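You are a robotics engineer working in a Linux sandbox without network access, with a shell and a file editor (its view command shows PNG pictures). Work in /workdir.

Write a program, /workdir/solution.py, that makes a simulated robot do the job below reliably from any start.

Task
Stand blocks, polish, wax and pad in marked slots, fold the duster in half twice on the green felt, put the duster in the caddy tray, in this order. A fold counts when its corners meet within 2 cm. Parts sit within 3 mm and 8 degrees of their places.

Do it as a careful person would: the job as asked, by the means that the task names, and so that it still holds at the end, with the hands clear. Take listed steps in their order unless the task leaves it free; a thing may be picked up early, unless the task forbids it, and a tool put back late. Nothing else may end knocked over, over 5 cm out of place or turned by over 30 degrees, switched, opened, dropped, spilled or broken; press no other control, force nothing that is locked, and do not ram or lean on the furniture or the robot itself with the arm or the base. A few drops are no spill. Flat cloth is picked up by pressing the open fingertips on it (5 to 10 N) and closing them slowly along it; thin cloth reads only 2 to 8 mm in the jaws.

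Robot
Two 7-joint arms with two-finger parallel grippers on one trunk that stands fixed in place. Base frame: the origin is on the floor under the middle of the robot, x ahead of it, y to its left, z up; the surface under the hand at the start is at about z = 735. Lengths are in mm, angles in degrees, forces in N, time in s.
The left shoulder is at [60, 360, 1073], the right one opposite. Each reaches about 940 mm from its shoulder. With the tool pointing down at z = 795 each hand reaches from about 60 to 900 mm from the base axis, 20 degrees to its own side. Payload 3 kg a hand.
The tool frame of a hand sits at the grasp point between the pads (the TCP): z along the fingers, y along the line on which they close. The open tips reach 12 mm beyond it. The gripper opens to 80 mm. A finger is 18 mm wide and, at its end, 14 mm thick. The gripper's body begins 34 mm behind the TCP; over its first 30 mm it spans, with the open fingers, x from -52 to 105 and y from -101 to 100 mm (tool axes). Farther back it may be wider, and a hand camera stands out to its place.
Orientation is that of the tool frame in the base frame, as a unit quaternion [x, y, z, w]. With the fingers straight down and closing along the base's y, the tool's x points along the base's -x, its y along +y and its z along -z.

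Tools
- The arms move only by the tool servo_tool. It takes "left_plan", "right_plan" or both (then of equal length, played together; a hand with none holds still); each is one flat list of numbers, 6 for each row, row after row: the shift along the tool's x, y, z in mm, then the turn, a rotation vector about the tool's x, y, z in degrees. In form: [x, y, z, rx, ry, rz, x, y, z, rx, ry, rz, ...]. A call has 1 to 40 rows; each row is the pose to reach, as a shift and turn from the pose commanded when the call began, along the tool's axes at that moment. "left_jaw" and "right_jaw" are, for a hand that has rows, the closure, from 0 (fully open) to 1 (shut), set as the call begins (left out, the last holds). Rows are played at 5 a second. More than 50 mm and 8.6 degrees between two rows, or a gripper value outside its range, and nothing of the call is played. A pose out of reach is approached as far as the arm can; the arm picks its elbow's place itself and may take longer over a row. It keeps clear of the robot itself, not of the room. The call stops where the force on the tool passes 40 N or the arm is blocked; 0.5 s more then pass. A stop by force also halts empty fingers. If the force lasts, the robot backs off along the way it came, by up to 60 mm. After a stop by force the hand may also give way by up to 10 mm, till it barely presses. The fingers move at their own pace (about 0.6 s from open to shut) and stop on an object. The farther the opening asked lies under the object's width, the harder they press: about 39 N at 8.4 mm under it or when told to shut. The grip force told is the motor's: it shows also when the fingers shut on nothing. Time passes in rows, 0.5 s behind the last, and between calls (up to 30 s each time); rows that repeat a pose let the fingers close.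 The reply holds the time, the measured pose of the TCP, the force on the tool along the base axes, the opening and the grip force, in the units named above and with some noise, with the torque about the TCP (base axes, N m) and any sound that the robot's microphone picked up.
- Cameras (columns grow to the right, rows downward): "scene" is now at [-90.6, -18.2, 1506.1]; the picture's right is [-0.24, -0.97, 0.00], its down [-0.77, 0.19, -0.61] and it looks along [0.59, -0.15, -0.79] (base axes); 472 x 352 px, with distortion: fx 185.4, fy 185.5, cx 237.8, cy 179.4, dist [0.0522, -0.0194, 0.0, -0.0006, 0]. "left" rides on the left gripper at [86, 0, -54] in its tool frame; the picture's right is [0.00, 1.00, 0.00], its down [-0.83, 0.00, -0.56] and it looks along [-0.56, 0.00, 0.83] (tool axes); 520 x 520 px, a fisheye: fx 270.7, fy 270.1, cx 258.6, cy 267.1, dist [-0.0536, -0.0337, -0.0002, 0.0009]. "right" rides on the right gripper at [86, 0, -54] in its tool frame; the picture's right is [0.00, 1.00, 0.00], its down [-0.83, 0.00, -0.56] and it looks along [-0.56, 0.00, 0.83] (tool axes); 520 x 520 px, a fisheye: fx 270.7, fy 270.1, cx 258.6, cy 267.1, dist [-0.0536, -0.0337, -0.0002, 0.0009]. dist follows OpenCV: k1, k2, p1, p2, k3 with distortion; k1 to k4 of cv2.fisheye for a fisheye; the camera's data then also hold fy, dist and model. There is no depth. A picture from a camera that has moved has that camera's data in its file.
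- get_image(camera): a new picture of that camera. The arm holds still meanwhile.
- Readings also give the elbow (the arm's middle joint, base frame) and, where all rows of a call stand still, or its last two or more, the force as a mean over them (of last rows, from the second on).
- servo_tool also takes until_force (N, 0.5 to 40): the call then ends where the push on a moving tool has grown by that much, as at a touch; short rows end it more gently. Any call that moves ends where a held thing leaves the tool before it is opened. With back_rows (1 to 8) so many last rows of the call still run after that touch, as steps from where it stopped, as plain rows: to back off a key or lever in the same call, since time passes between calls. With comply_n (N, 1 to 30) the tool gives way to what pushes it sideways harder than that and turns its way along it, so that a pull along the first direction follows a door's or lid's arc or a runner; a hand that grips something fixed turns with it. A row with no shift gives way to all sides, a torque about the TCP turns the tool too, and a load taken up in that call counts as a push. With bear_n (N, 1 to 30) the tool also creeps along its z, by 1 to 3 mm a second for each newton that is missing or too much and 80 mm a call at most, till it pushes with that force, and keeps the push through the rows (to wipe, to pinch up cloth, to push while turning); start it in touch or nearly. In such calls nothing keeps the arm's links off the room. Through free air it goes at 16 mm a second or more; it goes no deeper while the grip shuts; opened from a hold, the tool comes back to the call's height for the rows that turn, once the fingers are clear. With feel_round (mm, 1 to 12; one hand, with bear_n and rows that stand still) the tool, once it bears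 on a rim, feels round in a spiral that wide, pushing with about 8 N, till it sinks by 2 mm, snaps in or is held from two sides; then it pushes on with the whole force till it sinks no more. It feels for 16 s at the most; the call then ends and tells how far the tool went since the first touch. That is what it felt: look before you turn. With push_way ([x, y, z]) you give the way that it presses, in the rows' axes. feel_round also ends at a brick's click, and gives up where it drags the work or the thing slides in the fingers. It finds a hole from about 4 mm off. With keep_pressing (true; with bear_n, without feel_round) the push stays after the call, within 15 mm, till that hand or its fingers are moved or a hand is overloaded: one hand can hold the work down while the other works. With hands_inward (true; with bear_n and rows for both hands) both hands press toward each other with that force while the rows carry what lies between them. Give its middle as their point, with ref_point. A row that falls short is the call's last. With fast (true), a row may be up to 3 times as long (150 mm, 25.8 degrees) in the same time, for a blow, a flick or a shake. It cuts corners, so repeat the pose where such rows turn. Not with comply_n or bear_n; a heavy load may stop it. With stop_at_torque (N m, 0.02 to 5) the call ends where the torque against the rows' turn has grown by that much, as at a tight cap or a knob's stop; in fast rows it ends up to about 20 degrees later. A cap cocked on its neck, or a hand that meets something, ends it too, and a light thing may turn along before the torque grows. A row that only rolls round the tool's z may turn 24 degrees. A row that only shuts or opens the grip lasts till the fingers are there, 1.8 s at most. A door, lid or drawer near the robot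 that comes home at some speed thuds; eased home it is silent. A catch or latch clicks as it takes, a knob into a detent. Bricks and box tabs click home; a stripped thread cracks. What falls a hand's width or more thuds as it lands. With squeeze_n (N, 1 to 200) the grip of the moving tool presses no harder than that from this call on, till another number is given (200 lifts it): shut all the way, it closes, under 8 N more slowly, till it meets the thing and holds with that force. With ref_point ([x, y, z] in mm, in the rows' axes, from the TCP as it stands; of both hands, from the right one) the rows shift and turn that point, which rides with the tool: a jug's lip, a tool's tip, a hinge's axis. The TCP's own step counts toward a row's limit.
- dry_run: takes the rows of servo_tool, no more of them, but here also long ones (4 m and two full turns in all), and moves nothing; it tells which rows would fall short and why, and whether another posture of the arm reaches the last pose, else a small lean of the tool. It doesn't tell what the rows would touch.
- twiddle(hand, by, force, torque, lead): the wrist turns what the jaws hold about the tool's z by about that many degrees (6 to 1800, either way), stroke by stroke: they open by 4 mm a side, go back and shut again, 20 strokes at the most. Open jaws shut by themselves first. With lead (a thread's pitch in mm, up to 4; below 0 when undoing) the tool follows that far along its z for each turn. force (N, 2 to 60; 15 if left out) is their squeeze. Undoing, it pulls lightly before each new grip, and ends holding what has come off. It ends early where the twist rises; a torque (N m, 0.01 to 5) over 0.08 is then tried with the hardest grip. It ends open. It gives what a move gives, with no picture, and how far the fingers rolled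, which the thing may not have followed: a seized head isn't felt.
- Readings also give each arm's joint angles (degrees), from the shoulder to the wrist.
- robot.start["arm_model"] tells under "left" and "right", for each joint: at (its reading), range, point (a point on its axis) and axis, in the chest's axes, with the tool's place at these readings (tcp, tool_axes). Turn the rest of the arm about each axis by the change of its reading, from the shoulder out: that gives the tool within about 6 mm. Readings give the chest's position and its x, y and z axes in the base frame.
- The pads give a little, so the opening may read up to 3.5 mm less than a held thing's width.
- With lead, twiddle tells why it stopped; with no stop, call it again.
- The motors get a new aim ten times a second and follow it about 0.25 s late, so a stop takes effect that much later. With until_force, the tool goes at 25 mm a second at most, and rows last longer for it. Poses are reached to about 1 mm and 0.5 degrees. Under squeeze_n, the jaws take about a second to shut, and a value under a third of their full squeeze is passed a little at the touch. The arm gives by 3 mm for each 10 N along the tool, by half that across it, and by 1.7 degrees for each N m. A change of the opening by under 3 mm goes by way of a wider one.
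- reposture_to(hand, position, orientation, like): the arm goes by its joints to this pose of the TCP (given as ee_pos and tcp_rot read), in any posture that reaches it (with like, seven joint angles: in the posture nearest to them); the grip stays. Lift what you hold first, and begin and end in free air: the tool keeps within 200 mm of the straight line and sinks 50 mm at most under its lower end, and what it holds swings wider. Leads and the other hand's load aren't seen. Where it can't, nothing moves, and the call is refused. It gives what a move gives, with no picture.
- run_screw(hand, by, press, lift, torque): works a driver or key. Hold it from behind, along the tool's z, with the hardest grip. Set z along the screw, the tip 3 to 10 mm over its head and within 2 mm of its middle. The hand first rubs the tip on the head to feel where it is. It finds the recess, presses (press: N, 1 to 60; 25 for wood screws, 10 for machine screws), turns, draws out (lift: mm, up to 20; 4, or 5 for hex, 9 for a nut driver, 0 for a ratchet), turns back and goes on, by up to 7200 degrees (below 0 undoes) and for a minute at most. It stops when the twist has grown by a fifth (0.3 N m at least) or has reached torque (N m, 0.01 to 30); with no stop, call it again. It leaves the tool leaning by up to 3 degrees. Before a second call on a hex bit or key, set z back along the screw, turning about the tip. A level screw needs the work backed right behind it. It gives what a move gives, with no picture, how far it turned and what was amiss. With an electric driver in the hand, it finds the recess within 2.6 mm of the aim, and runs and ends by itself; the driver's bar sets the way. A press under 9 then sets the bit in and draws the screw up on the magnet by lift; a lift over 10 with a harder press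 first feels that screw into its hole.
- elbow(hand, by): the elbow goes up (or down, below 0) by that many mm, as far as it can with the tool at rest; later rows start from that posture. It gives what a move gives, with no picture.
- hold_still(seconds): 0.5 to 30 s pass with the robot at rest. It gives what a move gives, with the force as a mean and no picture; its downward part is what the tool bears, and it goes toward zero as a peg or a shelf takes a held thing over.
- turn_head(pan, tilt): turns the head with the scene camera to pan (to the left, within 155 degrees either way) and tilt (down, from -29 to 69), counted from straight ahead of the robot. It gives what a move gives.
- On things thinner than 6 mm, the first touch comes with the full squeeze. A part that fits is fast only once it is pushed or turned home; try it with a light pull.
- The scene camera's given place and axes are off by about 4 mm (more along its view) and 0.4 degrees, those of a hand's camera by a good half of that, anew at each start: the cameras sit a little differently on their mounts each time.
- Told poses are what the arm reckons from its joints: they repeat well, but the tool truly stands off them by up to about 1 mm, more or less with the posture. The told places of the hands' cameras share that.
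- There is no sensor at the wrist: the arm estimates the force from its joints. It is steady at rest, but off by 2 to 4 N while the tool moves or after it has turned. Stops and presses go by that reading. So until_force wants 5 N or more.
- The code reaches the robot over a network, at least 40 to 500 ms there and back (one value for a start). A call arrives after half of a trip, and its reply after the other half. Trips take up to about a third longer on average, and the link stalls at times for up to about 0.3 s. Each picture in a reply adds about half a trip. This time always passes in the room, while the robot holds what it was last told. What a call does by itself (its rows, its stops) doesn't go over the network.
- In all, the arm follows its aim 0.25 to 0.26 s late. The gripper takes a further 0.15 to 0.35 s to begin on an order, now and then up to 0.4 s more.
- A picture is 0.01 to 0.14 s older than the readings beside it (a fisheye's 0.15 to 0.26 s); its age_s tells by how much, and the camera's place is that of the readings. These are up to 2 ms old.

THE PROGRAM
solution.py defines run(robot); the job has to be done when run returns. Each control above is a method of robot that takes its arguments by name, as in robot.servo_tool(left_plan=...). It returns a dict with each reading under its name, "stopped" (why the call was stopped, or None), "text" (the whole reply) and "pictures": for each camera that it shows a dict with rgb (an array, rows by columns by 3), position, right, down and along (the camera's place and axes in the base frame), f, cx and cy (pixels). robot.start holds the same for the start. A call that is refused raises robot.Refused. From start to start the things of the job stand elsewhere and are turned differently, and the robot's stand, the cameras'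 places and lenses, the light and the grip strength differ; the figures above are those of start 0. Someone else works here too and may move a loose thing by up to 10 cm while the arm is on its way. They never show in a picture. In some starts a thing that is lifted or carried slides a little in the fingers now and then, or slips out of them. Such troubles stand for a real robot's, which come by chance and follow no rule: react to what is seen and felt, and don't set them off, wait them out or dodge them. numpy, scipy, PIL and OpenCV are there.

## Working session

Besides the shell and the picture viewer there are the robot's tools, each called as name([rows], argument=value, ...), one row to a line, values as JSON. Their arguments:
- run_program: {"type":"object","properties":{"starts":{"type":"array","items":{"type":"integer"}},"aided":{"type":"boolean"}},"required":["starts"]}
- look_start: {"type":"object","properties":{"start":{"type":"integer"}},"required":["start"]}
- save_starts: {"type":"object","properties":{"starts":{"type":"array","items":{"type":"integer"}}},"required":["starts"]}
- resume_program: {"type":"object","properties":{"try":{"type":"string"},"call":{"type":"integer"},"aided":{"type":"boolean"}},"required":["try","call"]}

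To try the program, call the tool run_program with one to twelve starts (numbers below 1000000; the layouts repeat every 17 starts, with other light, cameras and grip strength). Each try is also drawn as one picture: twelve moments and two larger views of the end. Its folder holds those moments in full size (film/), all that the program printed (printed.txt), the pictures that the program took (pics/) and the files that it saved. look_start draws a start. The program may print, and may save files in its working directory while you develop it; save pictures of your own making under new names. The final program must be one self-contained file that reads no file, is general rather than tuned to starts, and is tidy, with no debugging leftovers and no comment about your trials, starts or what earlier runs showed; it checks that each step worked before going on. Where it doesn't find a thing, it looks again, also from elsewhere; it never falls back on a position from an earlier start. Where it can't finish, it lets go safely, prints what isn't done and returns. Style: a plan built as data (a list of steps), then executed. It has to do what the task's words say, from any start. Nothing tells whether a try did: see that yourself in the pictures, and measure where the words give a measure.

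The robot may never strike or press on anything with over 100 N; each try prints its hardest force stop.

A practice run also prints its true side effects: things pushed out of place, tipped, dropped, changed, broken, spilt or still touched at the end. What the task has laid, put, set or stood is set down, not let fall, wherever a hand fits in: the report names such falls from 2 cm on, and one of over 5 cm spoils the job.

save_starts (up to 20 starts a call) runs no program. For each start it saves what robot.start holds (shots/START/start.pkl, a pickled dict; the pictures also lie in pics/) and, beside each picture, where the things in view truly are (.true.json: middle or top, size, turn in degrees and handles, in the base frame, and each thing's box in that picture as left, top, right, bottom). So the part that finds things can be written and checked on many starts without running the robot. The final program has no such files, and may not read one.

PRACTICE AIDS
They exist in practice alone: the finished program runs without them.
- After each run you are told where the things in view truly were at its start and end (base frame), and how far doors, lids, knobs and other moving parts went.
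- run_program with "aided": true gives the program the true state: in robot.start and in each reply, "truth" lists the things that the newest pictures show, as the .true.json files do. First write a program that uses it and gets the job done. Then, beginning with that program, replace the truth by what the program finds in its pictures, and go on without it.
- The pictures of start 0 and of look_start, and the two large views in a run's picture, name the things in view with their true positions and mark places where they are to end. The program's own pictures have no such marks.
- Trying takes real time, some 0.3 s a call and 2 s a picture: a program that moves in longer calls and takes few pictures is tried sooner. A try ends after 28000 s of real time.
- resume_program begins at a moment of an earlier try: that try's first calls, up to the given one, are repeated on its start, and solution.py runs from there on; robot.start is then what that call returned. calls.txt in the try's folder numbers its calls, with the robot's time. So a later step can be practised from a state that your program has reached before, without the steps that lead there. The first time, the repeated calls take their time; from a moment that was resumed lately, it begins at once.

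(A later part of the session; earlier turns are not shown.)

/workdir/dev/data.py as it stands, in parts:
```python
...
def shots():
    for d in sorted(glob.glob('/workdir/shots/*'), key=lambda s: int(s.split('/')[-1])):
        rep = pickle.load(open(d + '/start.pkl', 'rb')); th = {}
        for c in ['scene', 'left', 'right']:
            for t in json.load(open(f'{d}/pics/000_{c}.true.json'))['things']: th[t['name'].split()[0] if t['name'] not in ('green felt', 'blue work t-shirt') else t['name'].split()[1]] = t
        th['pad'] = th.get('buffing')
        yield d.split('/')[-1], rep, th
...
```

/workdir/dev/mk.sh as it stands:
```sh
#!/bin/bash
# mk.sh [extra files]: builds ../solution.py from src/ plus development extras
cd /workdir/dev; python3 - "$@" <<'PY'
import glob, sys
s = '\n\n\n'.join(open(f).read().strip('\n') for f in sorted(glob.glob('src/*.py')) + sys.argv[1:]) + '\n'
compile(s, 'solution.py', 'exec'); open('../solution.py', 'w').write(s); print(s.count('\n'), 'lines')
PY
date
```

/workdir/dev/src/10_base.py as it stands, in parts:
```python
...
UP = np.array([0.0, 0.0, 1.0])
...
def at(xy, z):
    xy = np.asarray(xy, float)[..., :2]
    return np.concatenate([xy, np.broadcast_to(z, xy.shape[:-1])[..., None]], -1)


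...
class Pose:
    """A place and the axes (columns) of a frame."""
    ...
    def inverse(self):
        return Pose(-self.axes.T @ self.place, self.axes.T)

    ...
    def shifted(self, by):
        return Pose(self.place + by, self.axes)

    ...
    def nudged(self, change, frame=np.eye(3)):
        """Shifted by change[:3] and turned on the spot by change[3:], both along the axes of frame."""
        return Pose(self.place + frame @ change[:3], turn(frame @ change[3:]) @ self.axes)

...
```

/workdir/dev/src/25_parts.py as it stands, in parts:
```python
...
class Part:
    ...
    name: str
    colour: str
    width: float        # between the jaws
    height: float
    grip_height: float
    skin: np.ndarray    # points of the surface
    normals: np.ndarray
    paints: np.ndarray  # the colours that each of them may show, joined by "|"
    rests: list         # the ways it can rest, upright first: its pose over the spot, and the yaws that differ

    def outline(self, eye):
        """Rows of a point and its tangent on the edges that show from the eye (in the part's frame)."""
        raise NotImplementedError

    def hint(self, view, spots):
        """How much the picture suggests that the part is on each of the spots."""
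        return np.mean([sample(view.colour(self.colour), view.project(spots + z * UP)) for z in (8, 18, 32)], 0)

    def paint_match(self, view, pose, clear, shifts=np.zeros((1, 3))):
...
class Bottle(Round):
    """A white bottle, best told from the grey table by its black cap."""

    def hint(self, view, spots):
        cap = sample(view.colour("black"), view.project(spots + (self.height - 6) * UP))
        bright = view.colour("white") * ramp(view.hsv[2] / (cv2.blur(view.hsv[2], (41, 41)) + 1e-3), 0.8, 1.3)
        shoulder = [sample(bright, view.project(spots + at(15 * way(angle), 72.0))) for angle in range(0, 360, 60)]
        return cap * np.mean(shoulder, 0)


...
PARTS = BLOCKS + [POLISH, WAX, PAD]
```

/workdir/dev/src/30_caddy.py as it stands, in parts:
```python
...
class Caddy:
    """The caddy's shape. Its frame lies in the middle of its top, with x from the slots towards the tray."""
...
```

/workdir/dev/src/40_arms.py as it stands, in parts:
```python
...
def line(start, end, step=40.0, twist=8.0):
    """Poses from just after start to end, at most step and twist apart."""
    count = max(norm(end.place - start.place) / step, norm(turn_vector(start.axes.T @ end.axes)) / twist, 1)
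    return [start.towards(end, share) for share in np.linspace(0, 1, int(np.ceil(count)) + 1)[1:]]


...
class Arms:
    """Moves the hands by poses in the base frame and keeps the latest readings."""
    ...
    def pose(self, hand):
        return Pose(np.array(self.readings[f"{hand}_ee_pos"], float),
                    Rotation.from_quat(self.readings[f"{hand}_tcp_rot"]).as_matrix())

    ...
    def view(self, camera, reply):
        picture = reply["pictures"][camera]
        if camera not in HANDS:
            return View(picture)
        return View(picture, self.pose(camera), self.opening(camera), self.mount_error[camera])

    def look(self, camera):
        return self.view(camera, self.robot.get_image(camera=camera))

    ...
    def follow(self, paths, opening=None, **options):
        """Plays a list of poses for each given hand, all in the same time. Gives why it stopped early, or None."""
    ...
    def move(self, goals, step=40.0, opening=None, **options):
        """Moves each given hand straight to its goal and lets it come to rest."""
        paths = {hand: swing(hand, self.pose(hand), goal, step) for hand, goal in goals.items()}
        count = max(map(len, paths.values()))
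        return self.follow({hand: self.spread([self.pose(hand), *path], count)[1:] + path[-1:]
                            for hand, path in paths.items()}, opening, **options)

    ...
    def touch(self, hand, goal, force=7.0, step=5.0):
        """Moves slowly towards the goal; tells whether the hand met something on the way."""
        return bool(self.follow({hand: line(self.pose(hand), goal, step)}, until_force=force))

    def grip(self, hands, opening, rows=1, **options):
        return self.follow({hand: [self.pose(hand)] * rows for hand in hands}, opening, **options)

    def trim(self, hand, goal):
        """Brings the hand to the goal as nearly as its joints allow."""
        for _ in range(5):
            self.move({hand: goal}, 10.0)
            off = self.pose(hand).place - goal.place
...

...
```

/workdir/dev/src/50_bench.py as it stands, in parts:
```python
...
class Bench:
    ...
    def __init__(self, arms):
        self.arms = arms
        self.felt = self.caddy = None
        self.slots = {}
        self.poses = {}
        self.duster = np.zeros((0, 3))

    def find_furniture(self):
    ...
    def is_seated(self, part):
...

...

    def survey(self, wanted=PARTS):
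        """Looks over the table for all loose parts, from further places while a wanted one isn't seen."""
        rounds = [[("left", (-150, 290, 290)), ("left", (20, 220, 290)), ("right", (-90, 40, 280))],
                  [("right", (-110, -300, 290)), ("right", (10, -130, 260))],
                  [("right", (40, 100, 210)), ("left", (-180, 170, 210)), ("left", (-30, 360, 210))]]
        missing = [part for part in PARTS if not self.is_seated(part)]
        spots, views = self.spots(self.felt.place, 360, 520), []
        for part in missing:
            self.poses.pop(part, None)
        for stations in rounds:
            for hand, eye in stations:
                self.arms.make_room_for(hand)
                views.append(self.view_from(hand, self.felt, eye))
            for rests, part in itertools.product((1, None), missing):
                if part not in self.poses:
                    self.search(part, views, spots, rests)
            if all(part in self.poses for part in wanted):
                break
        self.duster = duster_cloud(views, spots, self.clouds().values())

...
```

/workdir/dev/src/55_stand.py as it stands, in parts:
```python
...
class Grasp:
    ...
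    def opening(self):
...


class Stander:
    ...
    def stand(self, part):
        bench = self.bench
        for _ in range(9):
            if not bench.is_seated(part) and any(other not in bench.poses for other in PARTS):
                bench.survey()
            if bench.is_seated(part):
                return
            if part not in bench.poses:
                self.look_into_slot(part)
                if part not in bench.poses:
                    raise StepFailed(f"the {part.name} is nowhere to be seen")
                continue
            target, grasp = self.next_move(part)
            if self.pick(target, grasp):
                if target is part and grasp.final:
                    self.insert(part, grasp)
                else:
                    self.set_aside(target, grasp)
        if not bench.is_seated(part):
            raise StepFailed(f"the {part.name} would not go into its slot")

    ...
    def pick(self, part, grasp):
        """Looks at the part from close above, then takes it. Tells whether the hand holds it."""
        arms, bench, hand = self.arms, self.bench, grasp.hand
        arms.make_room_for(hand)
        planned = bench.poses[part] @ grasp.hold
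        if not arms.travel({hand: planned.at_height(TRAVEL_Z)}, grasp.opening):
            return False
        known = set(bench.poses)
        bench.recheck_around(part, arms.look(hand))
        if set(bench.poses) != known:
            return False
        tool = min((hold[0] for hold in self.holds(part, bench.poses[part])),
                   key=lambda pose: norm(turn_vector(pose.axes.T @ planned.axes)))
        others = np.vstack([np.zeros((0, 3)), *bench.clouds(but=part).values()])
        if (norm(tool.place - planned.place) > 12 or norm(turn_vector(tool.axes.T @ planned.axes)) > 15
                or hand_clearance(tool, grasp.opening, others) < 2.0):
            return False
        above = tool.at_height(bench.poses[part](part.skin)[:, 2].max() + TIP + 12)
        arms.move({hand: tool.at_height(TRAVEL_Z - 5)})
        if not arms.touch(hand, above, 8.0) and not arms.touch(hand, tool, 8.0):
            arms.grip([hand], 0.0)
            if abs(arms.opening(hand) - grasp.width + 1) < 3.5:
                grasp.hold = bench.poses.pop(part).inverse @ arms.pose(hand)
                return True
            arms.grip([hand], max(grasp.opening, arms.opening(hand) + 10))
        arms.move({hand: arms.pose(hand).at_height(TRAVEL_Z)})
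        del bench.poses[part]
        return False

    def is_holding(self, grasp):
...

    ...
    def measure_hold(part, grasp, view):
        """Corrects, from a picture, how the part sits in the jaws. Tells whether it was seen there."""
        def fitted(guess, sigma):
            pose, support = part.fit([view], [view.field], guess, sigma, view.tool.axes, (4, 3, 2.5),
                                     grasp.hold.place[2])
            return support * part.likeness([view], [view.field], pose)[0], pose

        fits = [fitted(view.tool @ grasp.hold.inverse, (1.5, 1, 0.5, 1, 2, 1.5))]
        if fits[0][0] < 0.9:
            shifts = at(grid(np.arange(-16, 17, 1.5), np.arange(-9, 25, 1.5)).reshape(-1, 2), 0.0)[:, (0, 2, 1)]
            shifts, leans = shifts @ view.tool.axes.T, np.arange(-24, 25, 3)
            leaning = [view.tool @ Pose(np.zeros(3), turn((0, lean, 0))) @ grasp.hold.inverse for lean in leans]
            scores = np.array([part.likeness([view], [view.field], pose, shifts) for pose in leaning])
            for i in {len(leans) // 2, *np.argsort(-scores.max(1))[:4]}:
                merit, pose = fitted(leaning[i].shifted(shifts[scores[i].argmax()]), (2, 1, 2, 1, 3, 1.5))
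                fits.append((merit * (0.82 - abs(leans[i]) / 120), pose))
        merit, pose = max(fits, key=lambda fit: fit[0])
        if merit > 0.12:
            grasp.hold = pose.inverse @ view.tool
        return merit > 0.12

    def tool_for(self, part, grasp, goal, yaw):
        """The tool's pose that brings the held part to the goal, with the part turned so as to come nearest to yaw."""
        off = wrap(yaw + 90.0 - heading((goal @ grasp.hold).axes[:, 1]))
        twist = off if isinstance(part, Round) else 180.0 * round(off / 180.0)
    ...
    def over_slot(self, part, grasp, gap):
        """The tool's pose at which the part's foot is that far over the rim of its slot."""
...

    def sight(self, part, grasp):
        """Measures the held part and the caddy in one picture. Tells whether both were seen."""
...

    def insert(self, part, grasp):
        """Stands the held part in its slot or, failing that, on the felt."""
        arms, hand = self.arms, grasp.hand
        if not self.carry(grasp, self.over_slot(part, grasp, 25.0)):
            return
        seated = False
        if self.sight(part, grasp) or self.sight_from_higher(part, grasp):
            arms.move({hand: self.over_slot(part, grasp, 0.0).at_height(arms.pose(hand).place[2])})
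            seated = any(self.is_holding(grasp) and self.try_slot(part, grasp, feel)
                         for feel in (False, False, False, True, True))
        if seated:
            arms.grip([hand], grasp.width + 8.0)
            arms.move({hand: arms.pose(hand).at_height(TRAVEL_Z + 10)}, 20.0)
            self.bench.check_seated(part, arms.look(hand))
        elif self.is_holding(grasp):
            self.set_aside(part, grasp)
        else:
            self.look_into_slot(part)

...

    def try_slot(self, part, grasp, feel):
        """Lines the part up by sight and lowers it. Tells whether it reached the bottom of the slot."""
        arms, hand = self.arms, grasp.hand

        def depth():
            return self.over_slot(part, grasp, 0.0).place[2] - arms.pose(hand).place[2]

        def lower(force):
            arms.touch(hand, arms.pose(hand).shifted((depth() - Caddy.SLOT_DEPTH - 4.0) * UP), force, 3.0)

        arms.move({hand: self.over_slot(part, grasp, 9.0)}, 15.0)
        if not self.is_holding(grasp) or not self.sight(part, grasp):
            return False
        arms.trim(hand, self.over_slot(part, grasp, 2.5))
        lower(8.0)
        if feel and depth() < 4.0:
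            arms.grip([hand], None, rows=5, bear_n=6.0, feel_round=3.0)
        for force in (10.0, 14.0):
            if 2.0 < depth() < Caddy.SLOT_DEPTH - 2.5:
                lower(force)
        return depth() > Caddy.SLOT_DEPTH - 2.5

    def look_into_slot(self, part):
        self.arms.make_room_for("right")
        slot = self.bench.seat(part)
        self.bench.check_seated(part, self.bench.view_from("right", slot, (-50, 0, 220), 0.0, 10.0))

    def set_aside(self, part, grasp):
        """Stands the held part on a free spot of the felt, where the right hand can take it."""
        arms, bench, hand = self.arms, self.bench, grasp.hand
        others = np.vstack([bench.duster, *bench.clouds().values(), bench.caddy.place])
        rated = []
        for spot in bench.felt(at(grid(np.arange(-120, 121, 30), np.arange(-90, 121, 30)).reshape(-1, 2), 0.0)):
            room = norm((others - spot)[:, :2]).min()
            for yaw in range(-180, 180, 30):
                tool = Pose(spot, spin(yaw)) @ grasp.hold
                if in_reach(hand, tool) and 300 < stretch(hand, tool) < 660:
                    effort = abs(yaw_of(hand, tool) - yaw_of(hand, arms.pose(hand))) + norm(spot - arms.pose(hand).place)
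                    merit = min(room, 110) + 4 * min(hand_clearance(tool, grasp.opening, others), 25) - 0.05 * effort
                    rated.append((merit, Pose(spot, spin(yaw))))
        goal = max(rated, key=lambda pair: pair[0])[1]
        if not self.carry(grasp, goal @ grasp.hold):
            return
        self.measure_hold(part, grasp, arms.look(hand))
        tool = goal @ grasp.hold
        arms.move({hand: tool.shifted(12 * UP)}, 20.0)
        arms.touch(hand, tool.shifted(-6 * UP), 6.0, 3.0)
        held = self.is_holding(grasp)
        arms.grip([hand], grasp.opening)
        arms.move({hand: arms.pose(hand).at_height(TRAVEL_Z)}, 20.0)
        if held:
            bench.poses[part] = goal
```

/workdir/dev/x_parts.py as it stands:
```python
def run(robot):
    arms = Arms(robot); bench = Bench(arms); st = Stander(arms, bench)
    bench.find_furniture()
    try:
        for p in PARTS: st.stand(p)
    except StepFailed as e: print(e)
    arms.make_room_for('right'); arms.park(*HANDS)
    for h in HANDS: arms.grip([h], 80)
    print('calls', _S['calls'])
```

resume_program(try="006_start33", call=208, aided=true)

```text
start 33: the program ran to its end; ended at 408 s after 15 calls; force stops 0; side effects: none; picture: runs/007_start33/film.png
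truly, at the start (base frame, mm): purple sanding block middle [543.0, 188.0, 765.0], turned -133.0 degrees; red sanding block middle [479.0, 225.0, 765.0], turned 26.0 degrees; orange sanding block middle [540.0, 264.0, 765.0], turned 124.0 degrees; green sanding block middle [402.0, 210.0, 765.0], turned 124.0 degrees; blue sanding block middle [736.0, 34.0, 767.0], turned -165.0 degrees; polish bottle middle [397.0, 295.0, 782.0], turned 162.0 degrees; wax tin middle [606.0, 271.0, 762.0], turned -95.0 degrees; buffing pad middle [468.0, 30.0, 775.0], turned -79.0 degrees; duster middle [809.0, 203.0, 751.0], its own corners [[741.0, 284.0, 736.0], [826.0, 294.0, 739.0], [827.0, 119.0, 736.0], [710.0, 168.0, 737.0]], 27% lying open; green felt top [564.0, -56.0, 737.0], turned 90.0 degrees; caddy tray top [676.0, -386.0, 741.0], turned -90.0 degrees; finishing caddy middle [592.0, -386.0, 752.0], turned -90.0 degrees
truly, at the end (base frame, mm): purple sanding block middle [441.0, -292.0, 773.0], turned -90.0 degrees; red sanding block middle [442.0, -339.0, 773.0], turned -89.0 degrees; orange sanding block middle [441.0, -386.0, 773.0], turned 91.0 degrees; green sanding block middle [442.0, -433.0, 773.0], turned 91.0 degrees; blue sanding block middle [443.0, -480.0, 773.0], turned -89.0 degrees; polish bottle middle [520.0, -308.0, 790.0], turned 168.0 degrees; wax tin middle [606.0, 271.0, 762.0], turned -95.0 degrees; buffing pad middle [468.0, 30.0, 775.0], turned -79.0 degrees; duster middle [809.0, 203.0, 751.0], its own corners [[741.0, 284.0, 736.0], [826.0, 294.0, 739.0], [827.0, 119.0, 736.0], [710.0, 168.0, 737.0]], 27% lying open; green felt top [564.0, -56.0, 737.0], turned 90.0 degrees; caddy tray top [676.0, -386.0, 741.0], turned -90.0 degrees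; finishing caddy middle [592.0, -386.0, 752.0], turned -90.0 degrees
start [521.4, -306.2, 807.6] 35.2 36.2 [-0.7, -0.8, 0.2] TRUE [522.0, -308.0, 790.0] yaw 163.0 tilt 0 [592.0, -386.0, 752.0]
open44 [521.5, -306.2, 807.3] 44.2 0.1 [-1.4, -0.6, -0.9] TRUE [519.0, -308.0, 791.0] yaw 163.0 tilt 4 [592.0, -386.0, 752.0]
wait [521.5, -306.2, 807.3] 44.2 0.1 [-1.0, -0.6, -1.0] TRUE [519.0, -308.0, 791.0] yaw 163.0 tilt 4 [592.0, -386.0, 752.0]
up10 [520.8, -306.1, 817.0] 44.2 0.1 [0.2, 0.1, -1.5] TRUE [518.0, -307.0, 801.0] yaw 163.0 tilt 4 [592.0, -386.0, 752.0]
open60 [520.9, -306.1, 817.2] 60.2 0.1 [0.0, 1.0, -1.4] TRUE [520.0, -308.0, 790.0] yaw 168.0 tilt 0 [592.0, -386.0, 752.0]
up20 [520.8, -306.1, 826.7] 60.2 0.1 [1.0, -0.5, 0.0] TRUE [520.0, -308.0, 790.0] yaw 168.0 tilt 0 [592.0, -386.0, 752.0]
open80 [520.9, -306.0, 827.2] 80.0 0.1 [1.4, -0.8, -0.8] TRUE [520.0, -308.0, 790.0] yaw 168.0 tilt 0 [592.0, -386.0, 752.0]
up70 [520.4, -305.7, 877.2] 80.0 0.1 [1.2, -0.6, -1.6] TRUE [520.0, -308.0, 790.0] yaw 168.0 tilt 0 [592.0, -386.0, 752.0]
```

```bash
cd /workdir/dev; cat > x_e.py <<'E'
def run(robot):
    arms = Arms(robot); h='right'
    def rep():
        arms.look(h); t=_S['truth']['polish bottle']; return t['tilt']
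    p0=arms.pose(h)
    arms.grip([h], 62)
    for sq in (200, 14):
        o=[]
        for yaw in range(-10,12,2):
            arms.move({h: p0.nudged(np.r_[0,0,0,0,0,yaw])})
            arms.grip([h], 0, squeeze_n=sq); w=arms.opening(h); f=arms.readings['right_grip_force']
            arms.grip([h], 44); o.append((yaw,w,rep())); arms.grip([h], 62)
        print(sq,f,o)
E
./mk.sh dbg.py x_e.py
```

```text
1331 lines
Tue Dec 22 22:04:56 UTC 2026
```

resume_program(try="006_start33", call=208, aided=true)

```text
start 33: the program ran to its end; ended at 544 s after 111 calls; force stops 0; side effects: none; picture: runs/008_start33/film.png
truly, at the start (base frame, mm): purple sanding block middle [543.0, 188.0, 765.0], turned -133.0 degrees; red sanding block middle [479.0, 225.0, 765.0], turned 26.0 degrees; orange sanding block middle [540.0, 264.0, 765.0], turned 124.0 degrees; green sanding block middle [402.0, 210.0, 765.0], turned 124.0 degrees; blue sanding block middle [736.0, 34.0, 767.0], turned -165.0 degrees; polish bottle middle [397.0, 295.0, 782.0], turned 162.0 degrees; wax tin middle [606.0, 271.0, 762.0], turned -95.0 degrees; buffing pad middle [468.0, 30.0, 775.0], turned -79.0 degrees; duster middle [809.0, 203.0, 751.0], its own corners [[741.0, 284.0, 736.0], [826.0, 294.0, 739.0], [827.0, 119.0, 736.0], [710.0, 168.0, 737.0]], 27% lying open; green felt top [564.0, -56.0, 737.0], turned 90.0 degrees; caddy tray top [676.0, -386.0, 741.0], turned -90.0 degrees; finishing caddy middle [592.0, -386.0, 752.0], turned -90.0 degrees
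truly, at the end (base frame, mm): purple sanding block middle [439.0, -292.0, 773.0], turned -89.0 degrees; red sanding block middle [440.0, -338.0, 773.0], turned -89.0 degrees; orange sanding block middle [440.0, -386.0, 773.0], turned 91.0 degrees; green sanding block middle [442.0, -432.0, 773.0], turned 91.0 degrees; blue sanding block middle [442.0, -479.0, 773.0], turned -89.0 degrees; polish bottle middle [519.0, -306.0, 790.0], turned 170.0 degrees; wax tin middle [606.0, 271.0, 762.0], turned -95.0 degrees; buffing pad middle [468.0, 30.0, 775.0], turned -79.0 degrees; duster middle [809.0, 203.0, 751.0], its own corners [[741.0, 284.0, 736.0], [826.0, 294.0, 739.0], [827.0, 119.0, 736.0], [710.0, 168.0, 737.0]], 27% lying open; green felt top [564.0, -56.0, 737.0], turned 90.0 degrees; caddy tray top [674.0, -382.0, 741.0], turned -89.0 degrees; finishing caddy middle [590.0, -383.0, 752.0], turned -89.0 degrees
200 36.0 [(-10, 35.9, 0), (-8, 36.0, 1), (-6, 36.0, 6), (-4, 34.9, 5), (-2, 35.2, 1), (0, 35.8, 1), (2, 35.9, 1), (4, 35.8, 2), (6, 35.8, 0), (8, 35.9, 1), (10, 35.9, 1)]
14 13.5 [(-10, 36.5, 0), (-8, 36.3, 0), (-6, 36.1, 0), (-4, 35.6, 0), (-2, 36.0, 0), (0, 36.2, 0), (2, 35.8, 0), (4, 36.2, 0), (6, 36.3, 0), (8, 36.3, 0), (10, 36.5, 0)]
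```

```bash
cd /workdir/dev; python3 - <<'E'
p='src/55_stand.py'; s=open(p).read()
def rep(a,b):
    global s
    assert s.count(a)==1,a
    s=s.replace(a,b)
rep('''            if not bench.is_seated(part) and any(other not in bench.poses for other in PARTS):
                bench.survey()
''','''            unplaced = set(PARTS) - set(bench.poses)
            if not bench.is_seated(part) and (part in unplaced or unplaced - bench.unseen):
                bench.survey()
''')
rep("if fits[0][0] < 0.9:","if fits[0][0] < 0.7:")
rep('''        if merit > 0.12:
            grasp.hold = pose.inverse @ view.tool
''','''        if merit > 0.12:
            # Distance along the line of sight is what a picture tells least well: small changes of it are dropped.
            sunk = view.tool.inverse(pose.place)[2] - grasp.hold.inverse.place[2]
            if abs(sunk) < 3.5:
                pose = pose.shifted(view.tool.axes @ (0.6, 0.0, -1.0) * sunk)
            grasp.hold = pose.inverse @ view.tool
''')
rep("arms.grip([hand], 0.0)","arms.grip([hand], 0.0, squeeze_n=part.squeeze)")
rep('''            seated = any(self.is_holding(grasp) and self.try_slot(part, grasp, feel)
                         for feel in (False, False, False, True, True))
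        if seated:
            arms.grip([hand], grasp.width + 8.0)
''','''            seated = any(self.is_holding(grasp) and self.try_slot(part, grasp, aside)
                         for aside in ((0, 0), (0, 0), (1.0, 0.6), (-1.0, -0.6), (-0.7, 0.8), (0.7, -0.8)))
        if seated:
            arms.grip([hand], grasp.width + 8.0)
            arms.move({hand: arms.pose(hand).shifted(14 * UP)})
            arms.grip([hand], grasp.width + 22.0)
''')
a=s.index("    def try_slot("); b=s.index("    def look_into_slot(")
s=s[:a]+'''    def try_slot(self, part, grasp, aside):
        """Lines the part up by sight, a little aside if asked, and lowers it. Tells whether it went into the slot."""
        arms, hand = self.arms, grasp.hand

        def depth():
            return self.over_slot(part, grasp, 0.0).place[2] - arms.pose(hand).place[2]

        def sunk_to(goal):
            return arms.pose(hand).shifted((depth() - goal) * UP)

        arms.move({hand: self.over_slot(part, grasp, 9.0)}, 15.0)
        if not self.is_holding(grasp) or not self.sight(part, grasp):
            return False
        arms.trim(hand, self.over_slot(part, grasp, 2.5) @ Pose(at(aside, 0.0), np.eye(3)))
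        entered, home = sunk_to(3.5), Caddy.SLOT_DEPTH + 4.0
        arms.follow({hand: line(arms.pose(hand), entered, 1.5) + line(entered, sunk_to(home), 3.0)}, until_force=7.0)
        for force in (10.0, 14.0):
            if 3.0 < depth() < Caddy.SLOT_DEPTH - 2.0:
                arms.touch(hand, sunk_to(home), force, 3.0)
        if abs(depth()) < 4.0:
            grasp.hold = grasp.hold.shifted(-depth() * UP)
        return depth() > Caddy.SLOT_DEPTH - 9.0

'''+s[b:]
rep('''        self.measure_hold(part, grasp, arms.look(hand))
        tool = goal @ grasp.hold
        arms.move({hand: tool.shifted(12 * UP)}, 20.0)
''','''        tool = goal @ grasp.hold
        arms.move({hand: tool.shifted(20 * UP)}, 20.0)
''')
open(p,'w').write(s)
p='src/25_parts.py'; s=open(p).read()
rep('''    rests: list         # the ways it can rest, upright first: its pose over the spot, and the yaws that differ
''','''    rests: list         # the ways it can rest, upright first: its pose over the spot, and the yaws that differ
    squeeze = 200.0
''')
rep('''    """A white bottle, best told from the grey table by its black cap."""
''','''    """A white bottle, best told from the grey table by its black cap. Squeezed hard, it clings to the pads."""
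    squeeze = 15.0
''')
open(p,'w').write(s)
p='src/50_bench.py'; s=open(p).read()
rep("        self.poses = {}\n","        self.poses = {}\n        self.unseen = set()\n")
rep("    def survey(self, wanted=PARTS):","    def survey(self):")
rep("while a wanted one isn't seen","while one isn't seen")
rep('''            if all(part in self.poses for part in wanted):
''','''            self.unseen = set(PARTS) - set(self.poses)
            if not self.unseen:
''')
open(p,'w').write(s)
E
./mk.sh dbg.py x_parts.py; python3 - <<'E'
from data import *
for s,r,th in shots():
    d=th['duster']; f=th['felt']['top']; print(s,f[:2],d['centre'],d.get('top_z'),[[int(c[0]-d['centre'][0]),int(c[1]-d['centre'][1]),int(c[2]-735)] for c in d['own_corners']],d['lies_open'])
E
```

```text
1338 lines
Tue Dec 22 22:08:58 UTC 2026
0 [514.0, -156.0] [707.0, 128.0, 750.0] 791.0 [[-52, 67, 1], [16, 105, 6], [17, -85, 1], [-64, -79, 1]] 0.29
1 [514.0, -106.0] [753.0, 128.0, 753.0] 800.0 [[-36, 101, 3], [48, 90, 12], [0, -99, 1], [-99, -17, 1]] 0.25
2 [564.0, -106.0] [803.0, 161.0, 752.0] 795.0 [[-71, 81, 1], [19, 101, 9], [14, -96, 1], [-93, 7, 6]] 0.28
3 [514.0, -156.0] [754.0, 56.0, 752.0] 797.0 [[-66, 83, 4], [18, 94, 1], [2, -87, 1], [-84, -46, 3]] 0.26
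4 [464.0, -106.0] [670.0, 109.0, 751.0] 801.0 [[-73, 71, 5], [15, 88, 1], [-2, -60, 1], [-76, -54, 3]] 0.24
5 [514.0, -56.0] [731.0, 172.0, 750.0] 790.0 [[-63, 29, 1], [-25, 100, 6], [48, -80, 1], [-61, -38, 1]] 0.26
6 [514.0, -56.0] [750.0, 211.0, 751.0] 794.0 [[-81, 83, 1], [-4, 97, 6], [44, -103, 1], [-88, -18, 6]] 0.26
7 [514.0, -56.0] [738.0, 213.0, 750.0] 788.0 [[-70, 43, 1], [-13, 97, 1], [28, -79, 1], [-62, -83, 1]] 0.25
8 [564.0, -156.0] [772.0, 54.0, 752.0] 801.0 [[-71, 85, 10], [14, 95, 1], [16, -94, 1], [-90, -16, 1]] 0.26
9 [514.0, -56.0] [753.0, 173.0, 750.0] 792.0 [[-68, 73, 1], [15, 93, 6], [35, -100, 1], [-81, -39, 2]] 0.26
10 [464.0, -106.0] [687.0, 145.0, 752.0] 794.0 [[-46, 77, 2], [43, 86, 8], [-10, -88, 1], [-88, -12, 1]] 0.25
11 [464.0, -56.0] [684.0, 224.0, 752.0] 799.0 [[-64, 81, 1], [20, 98, 11], [9, -92, 1], [-100, -18, 1]] 0.26
12 [464.0, -156.0] [718.0, 95.0, 751.0] 804.0 [[-84, 54, 9], [-8, 99, 3], [45, -91, 1], [-66, -49, 2]] 0.28
13 [514.0, -56.0] [732.0, 153.0, 752.0] 794.0 [[-61, 80, 5], [26, 94, 7], [6, -95, 1], [-90, -38, 3]] 0.26
14 [514.0, -106.0] [742.0, 107.0, 752.0] 796.0 [[-56, 99, 1], [37, 95, 2], [-16, -67, 1], [-74, -31, 3]] 0.25
15 [464.0, -56.0] [692.0, 169.0, 750.0] 792.0 [[-86, 59, 1], [-6, 97, 10], [32, -75, 1], [-68, -69, 3]] 0.26
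16 [564.0, -56.0] [809.0, 203.0, 751.0] 796.0 [[-68, 82, 1], [17, 91, 4], [18, -83, 1], [-99, -35, 2]] 0.27
```

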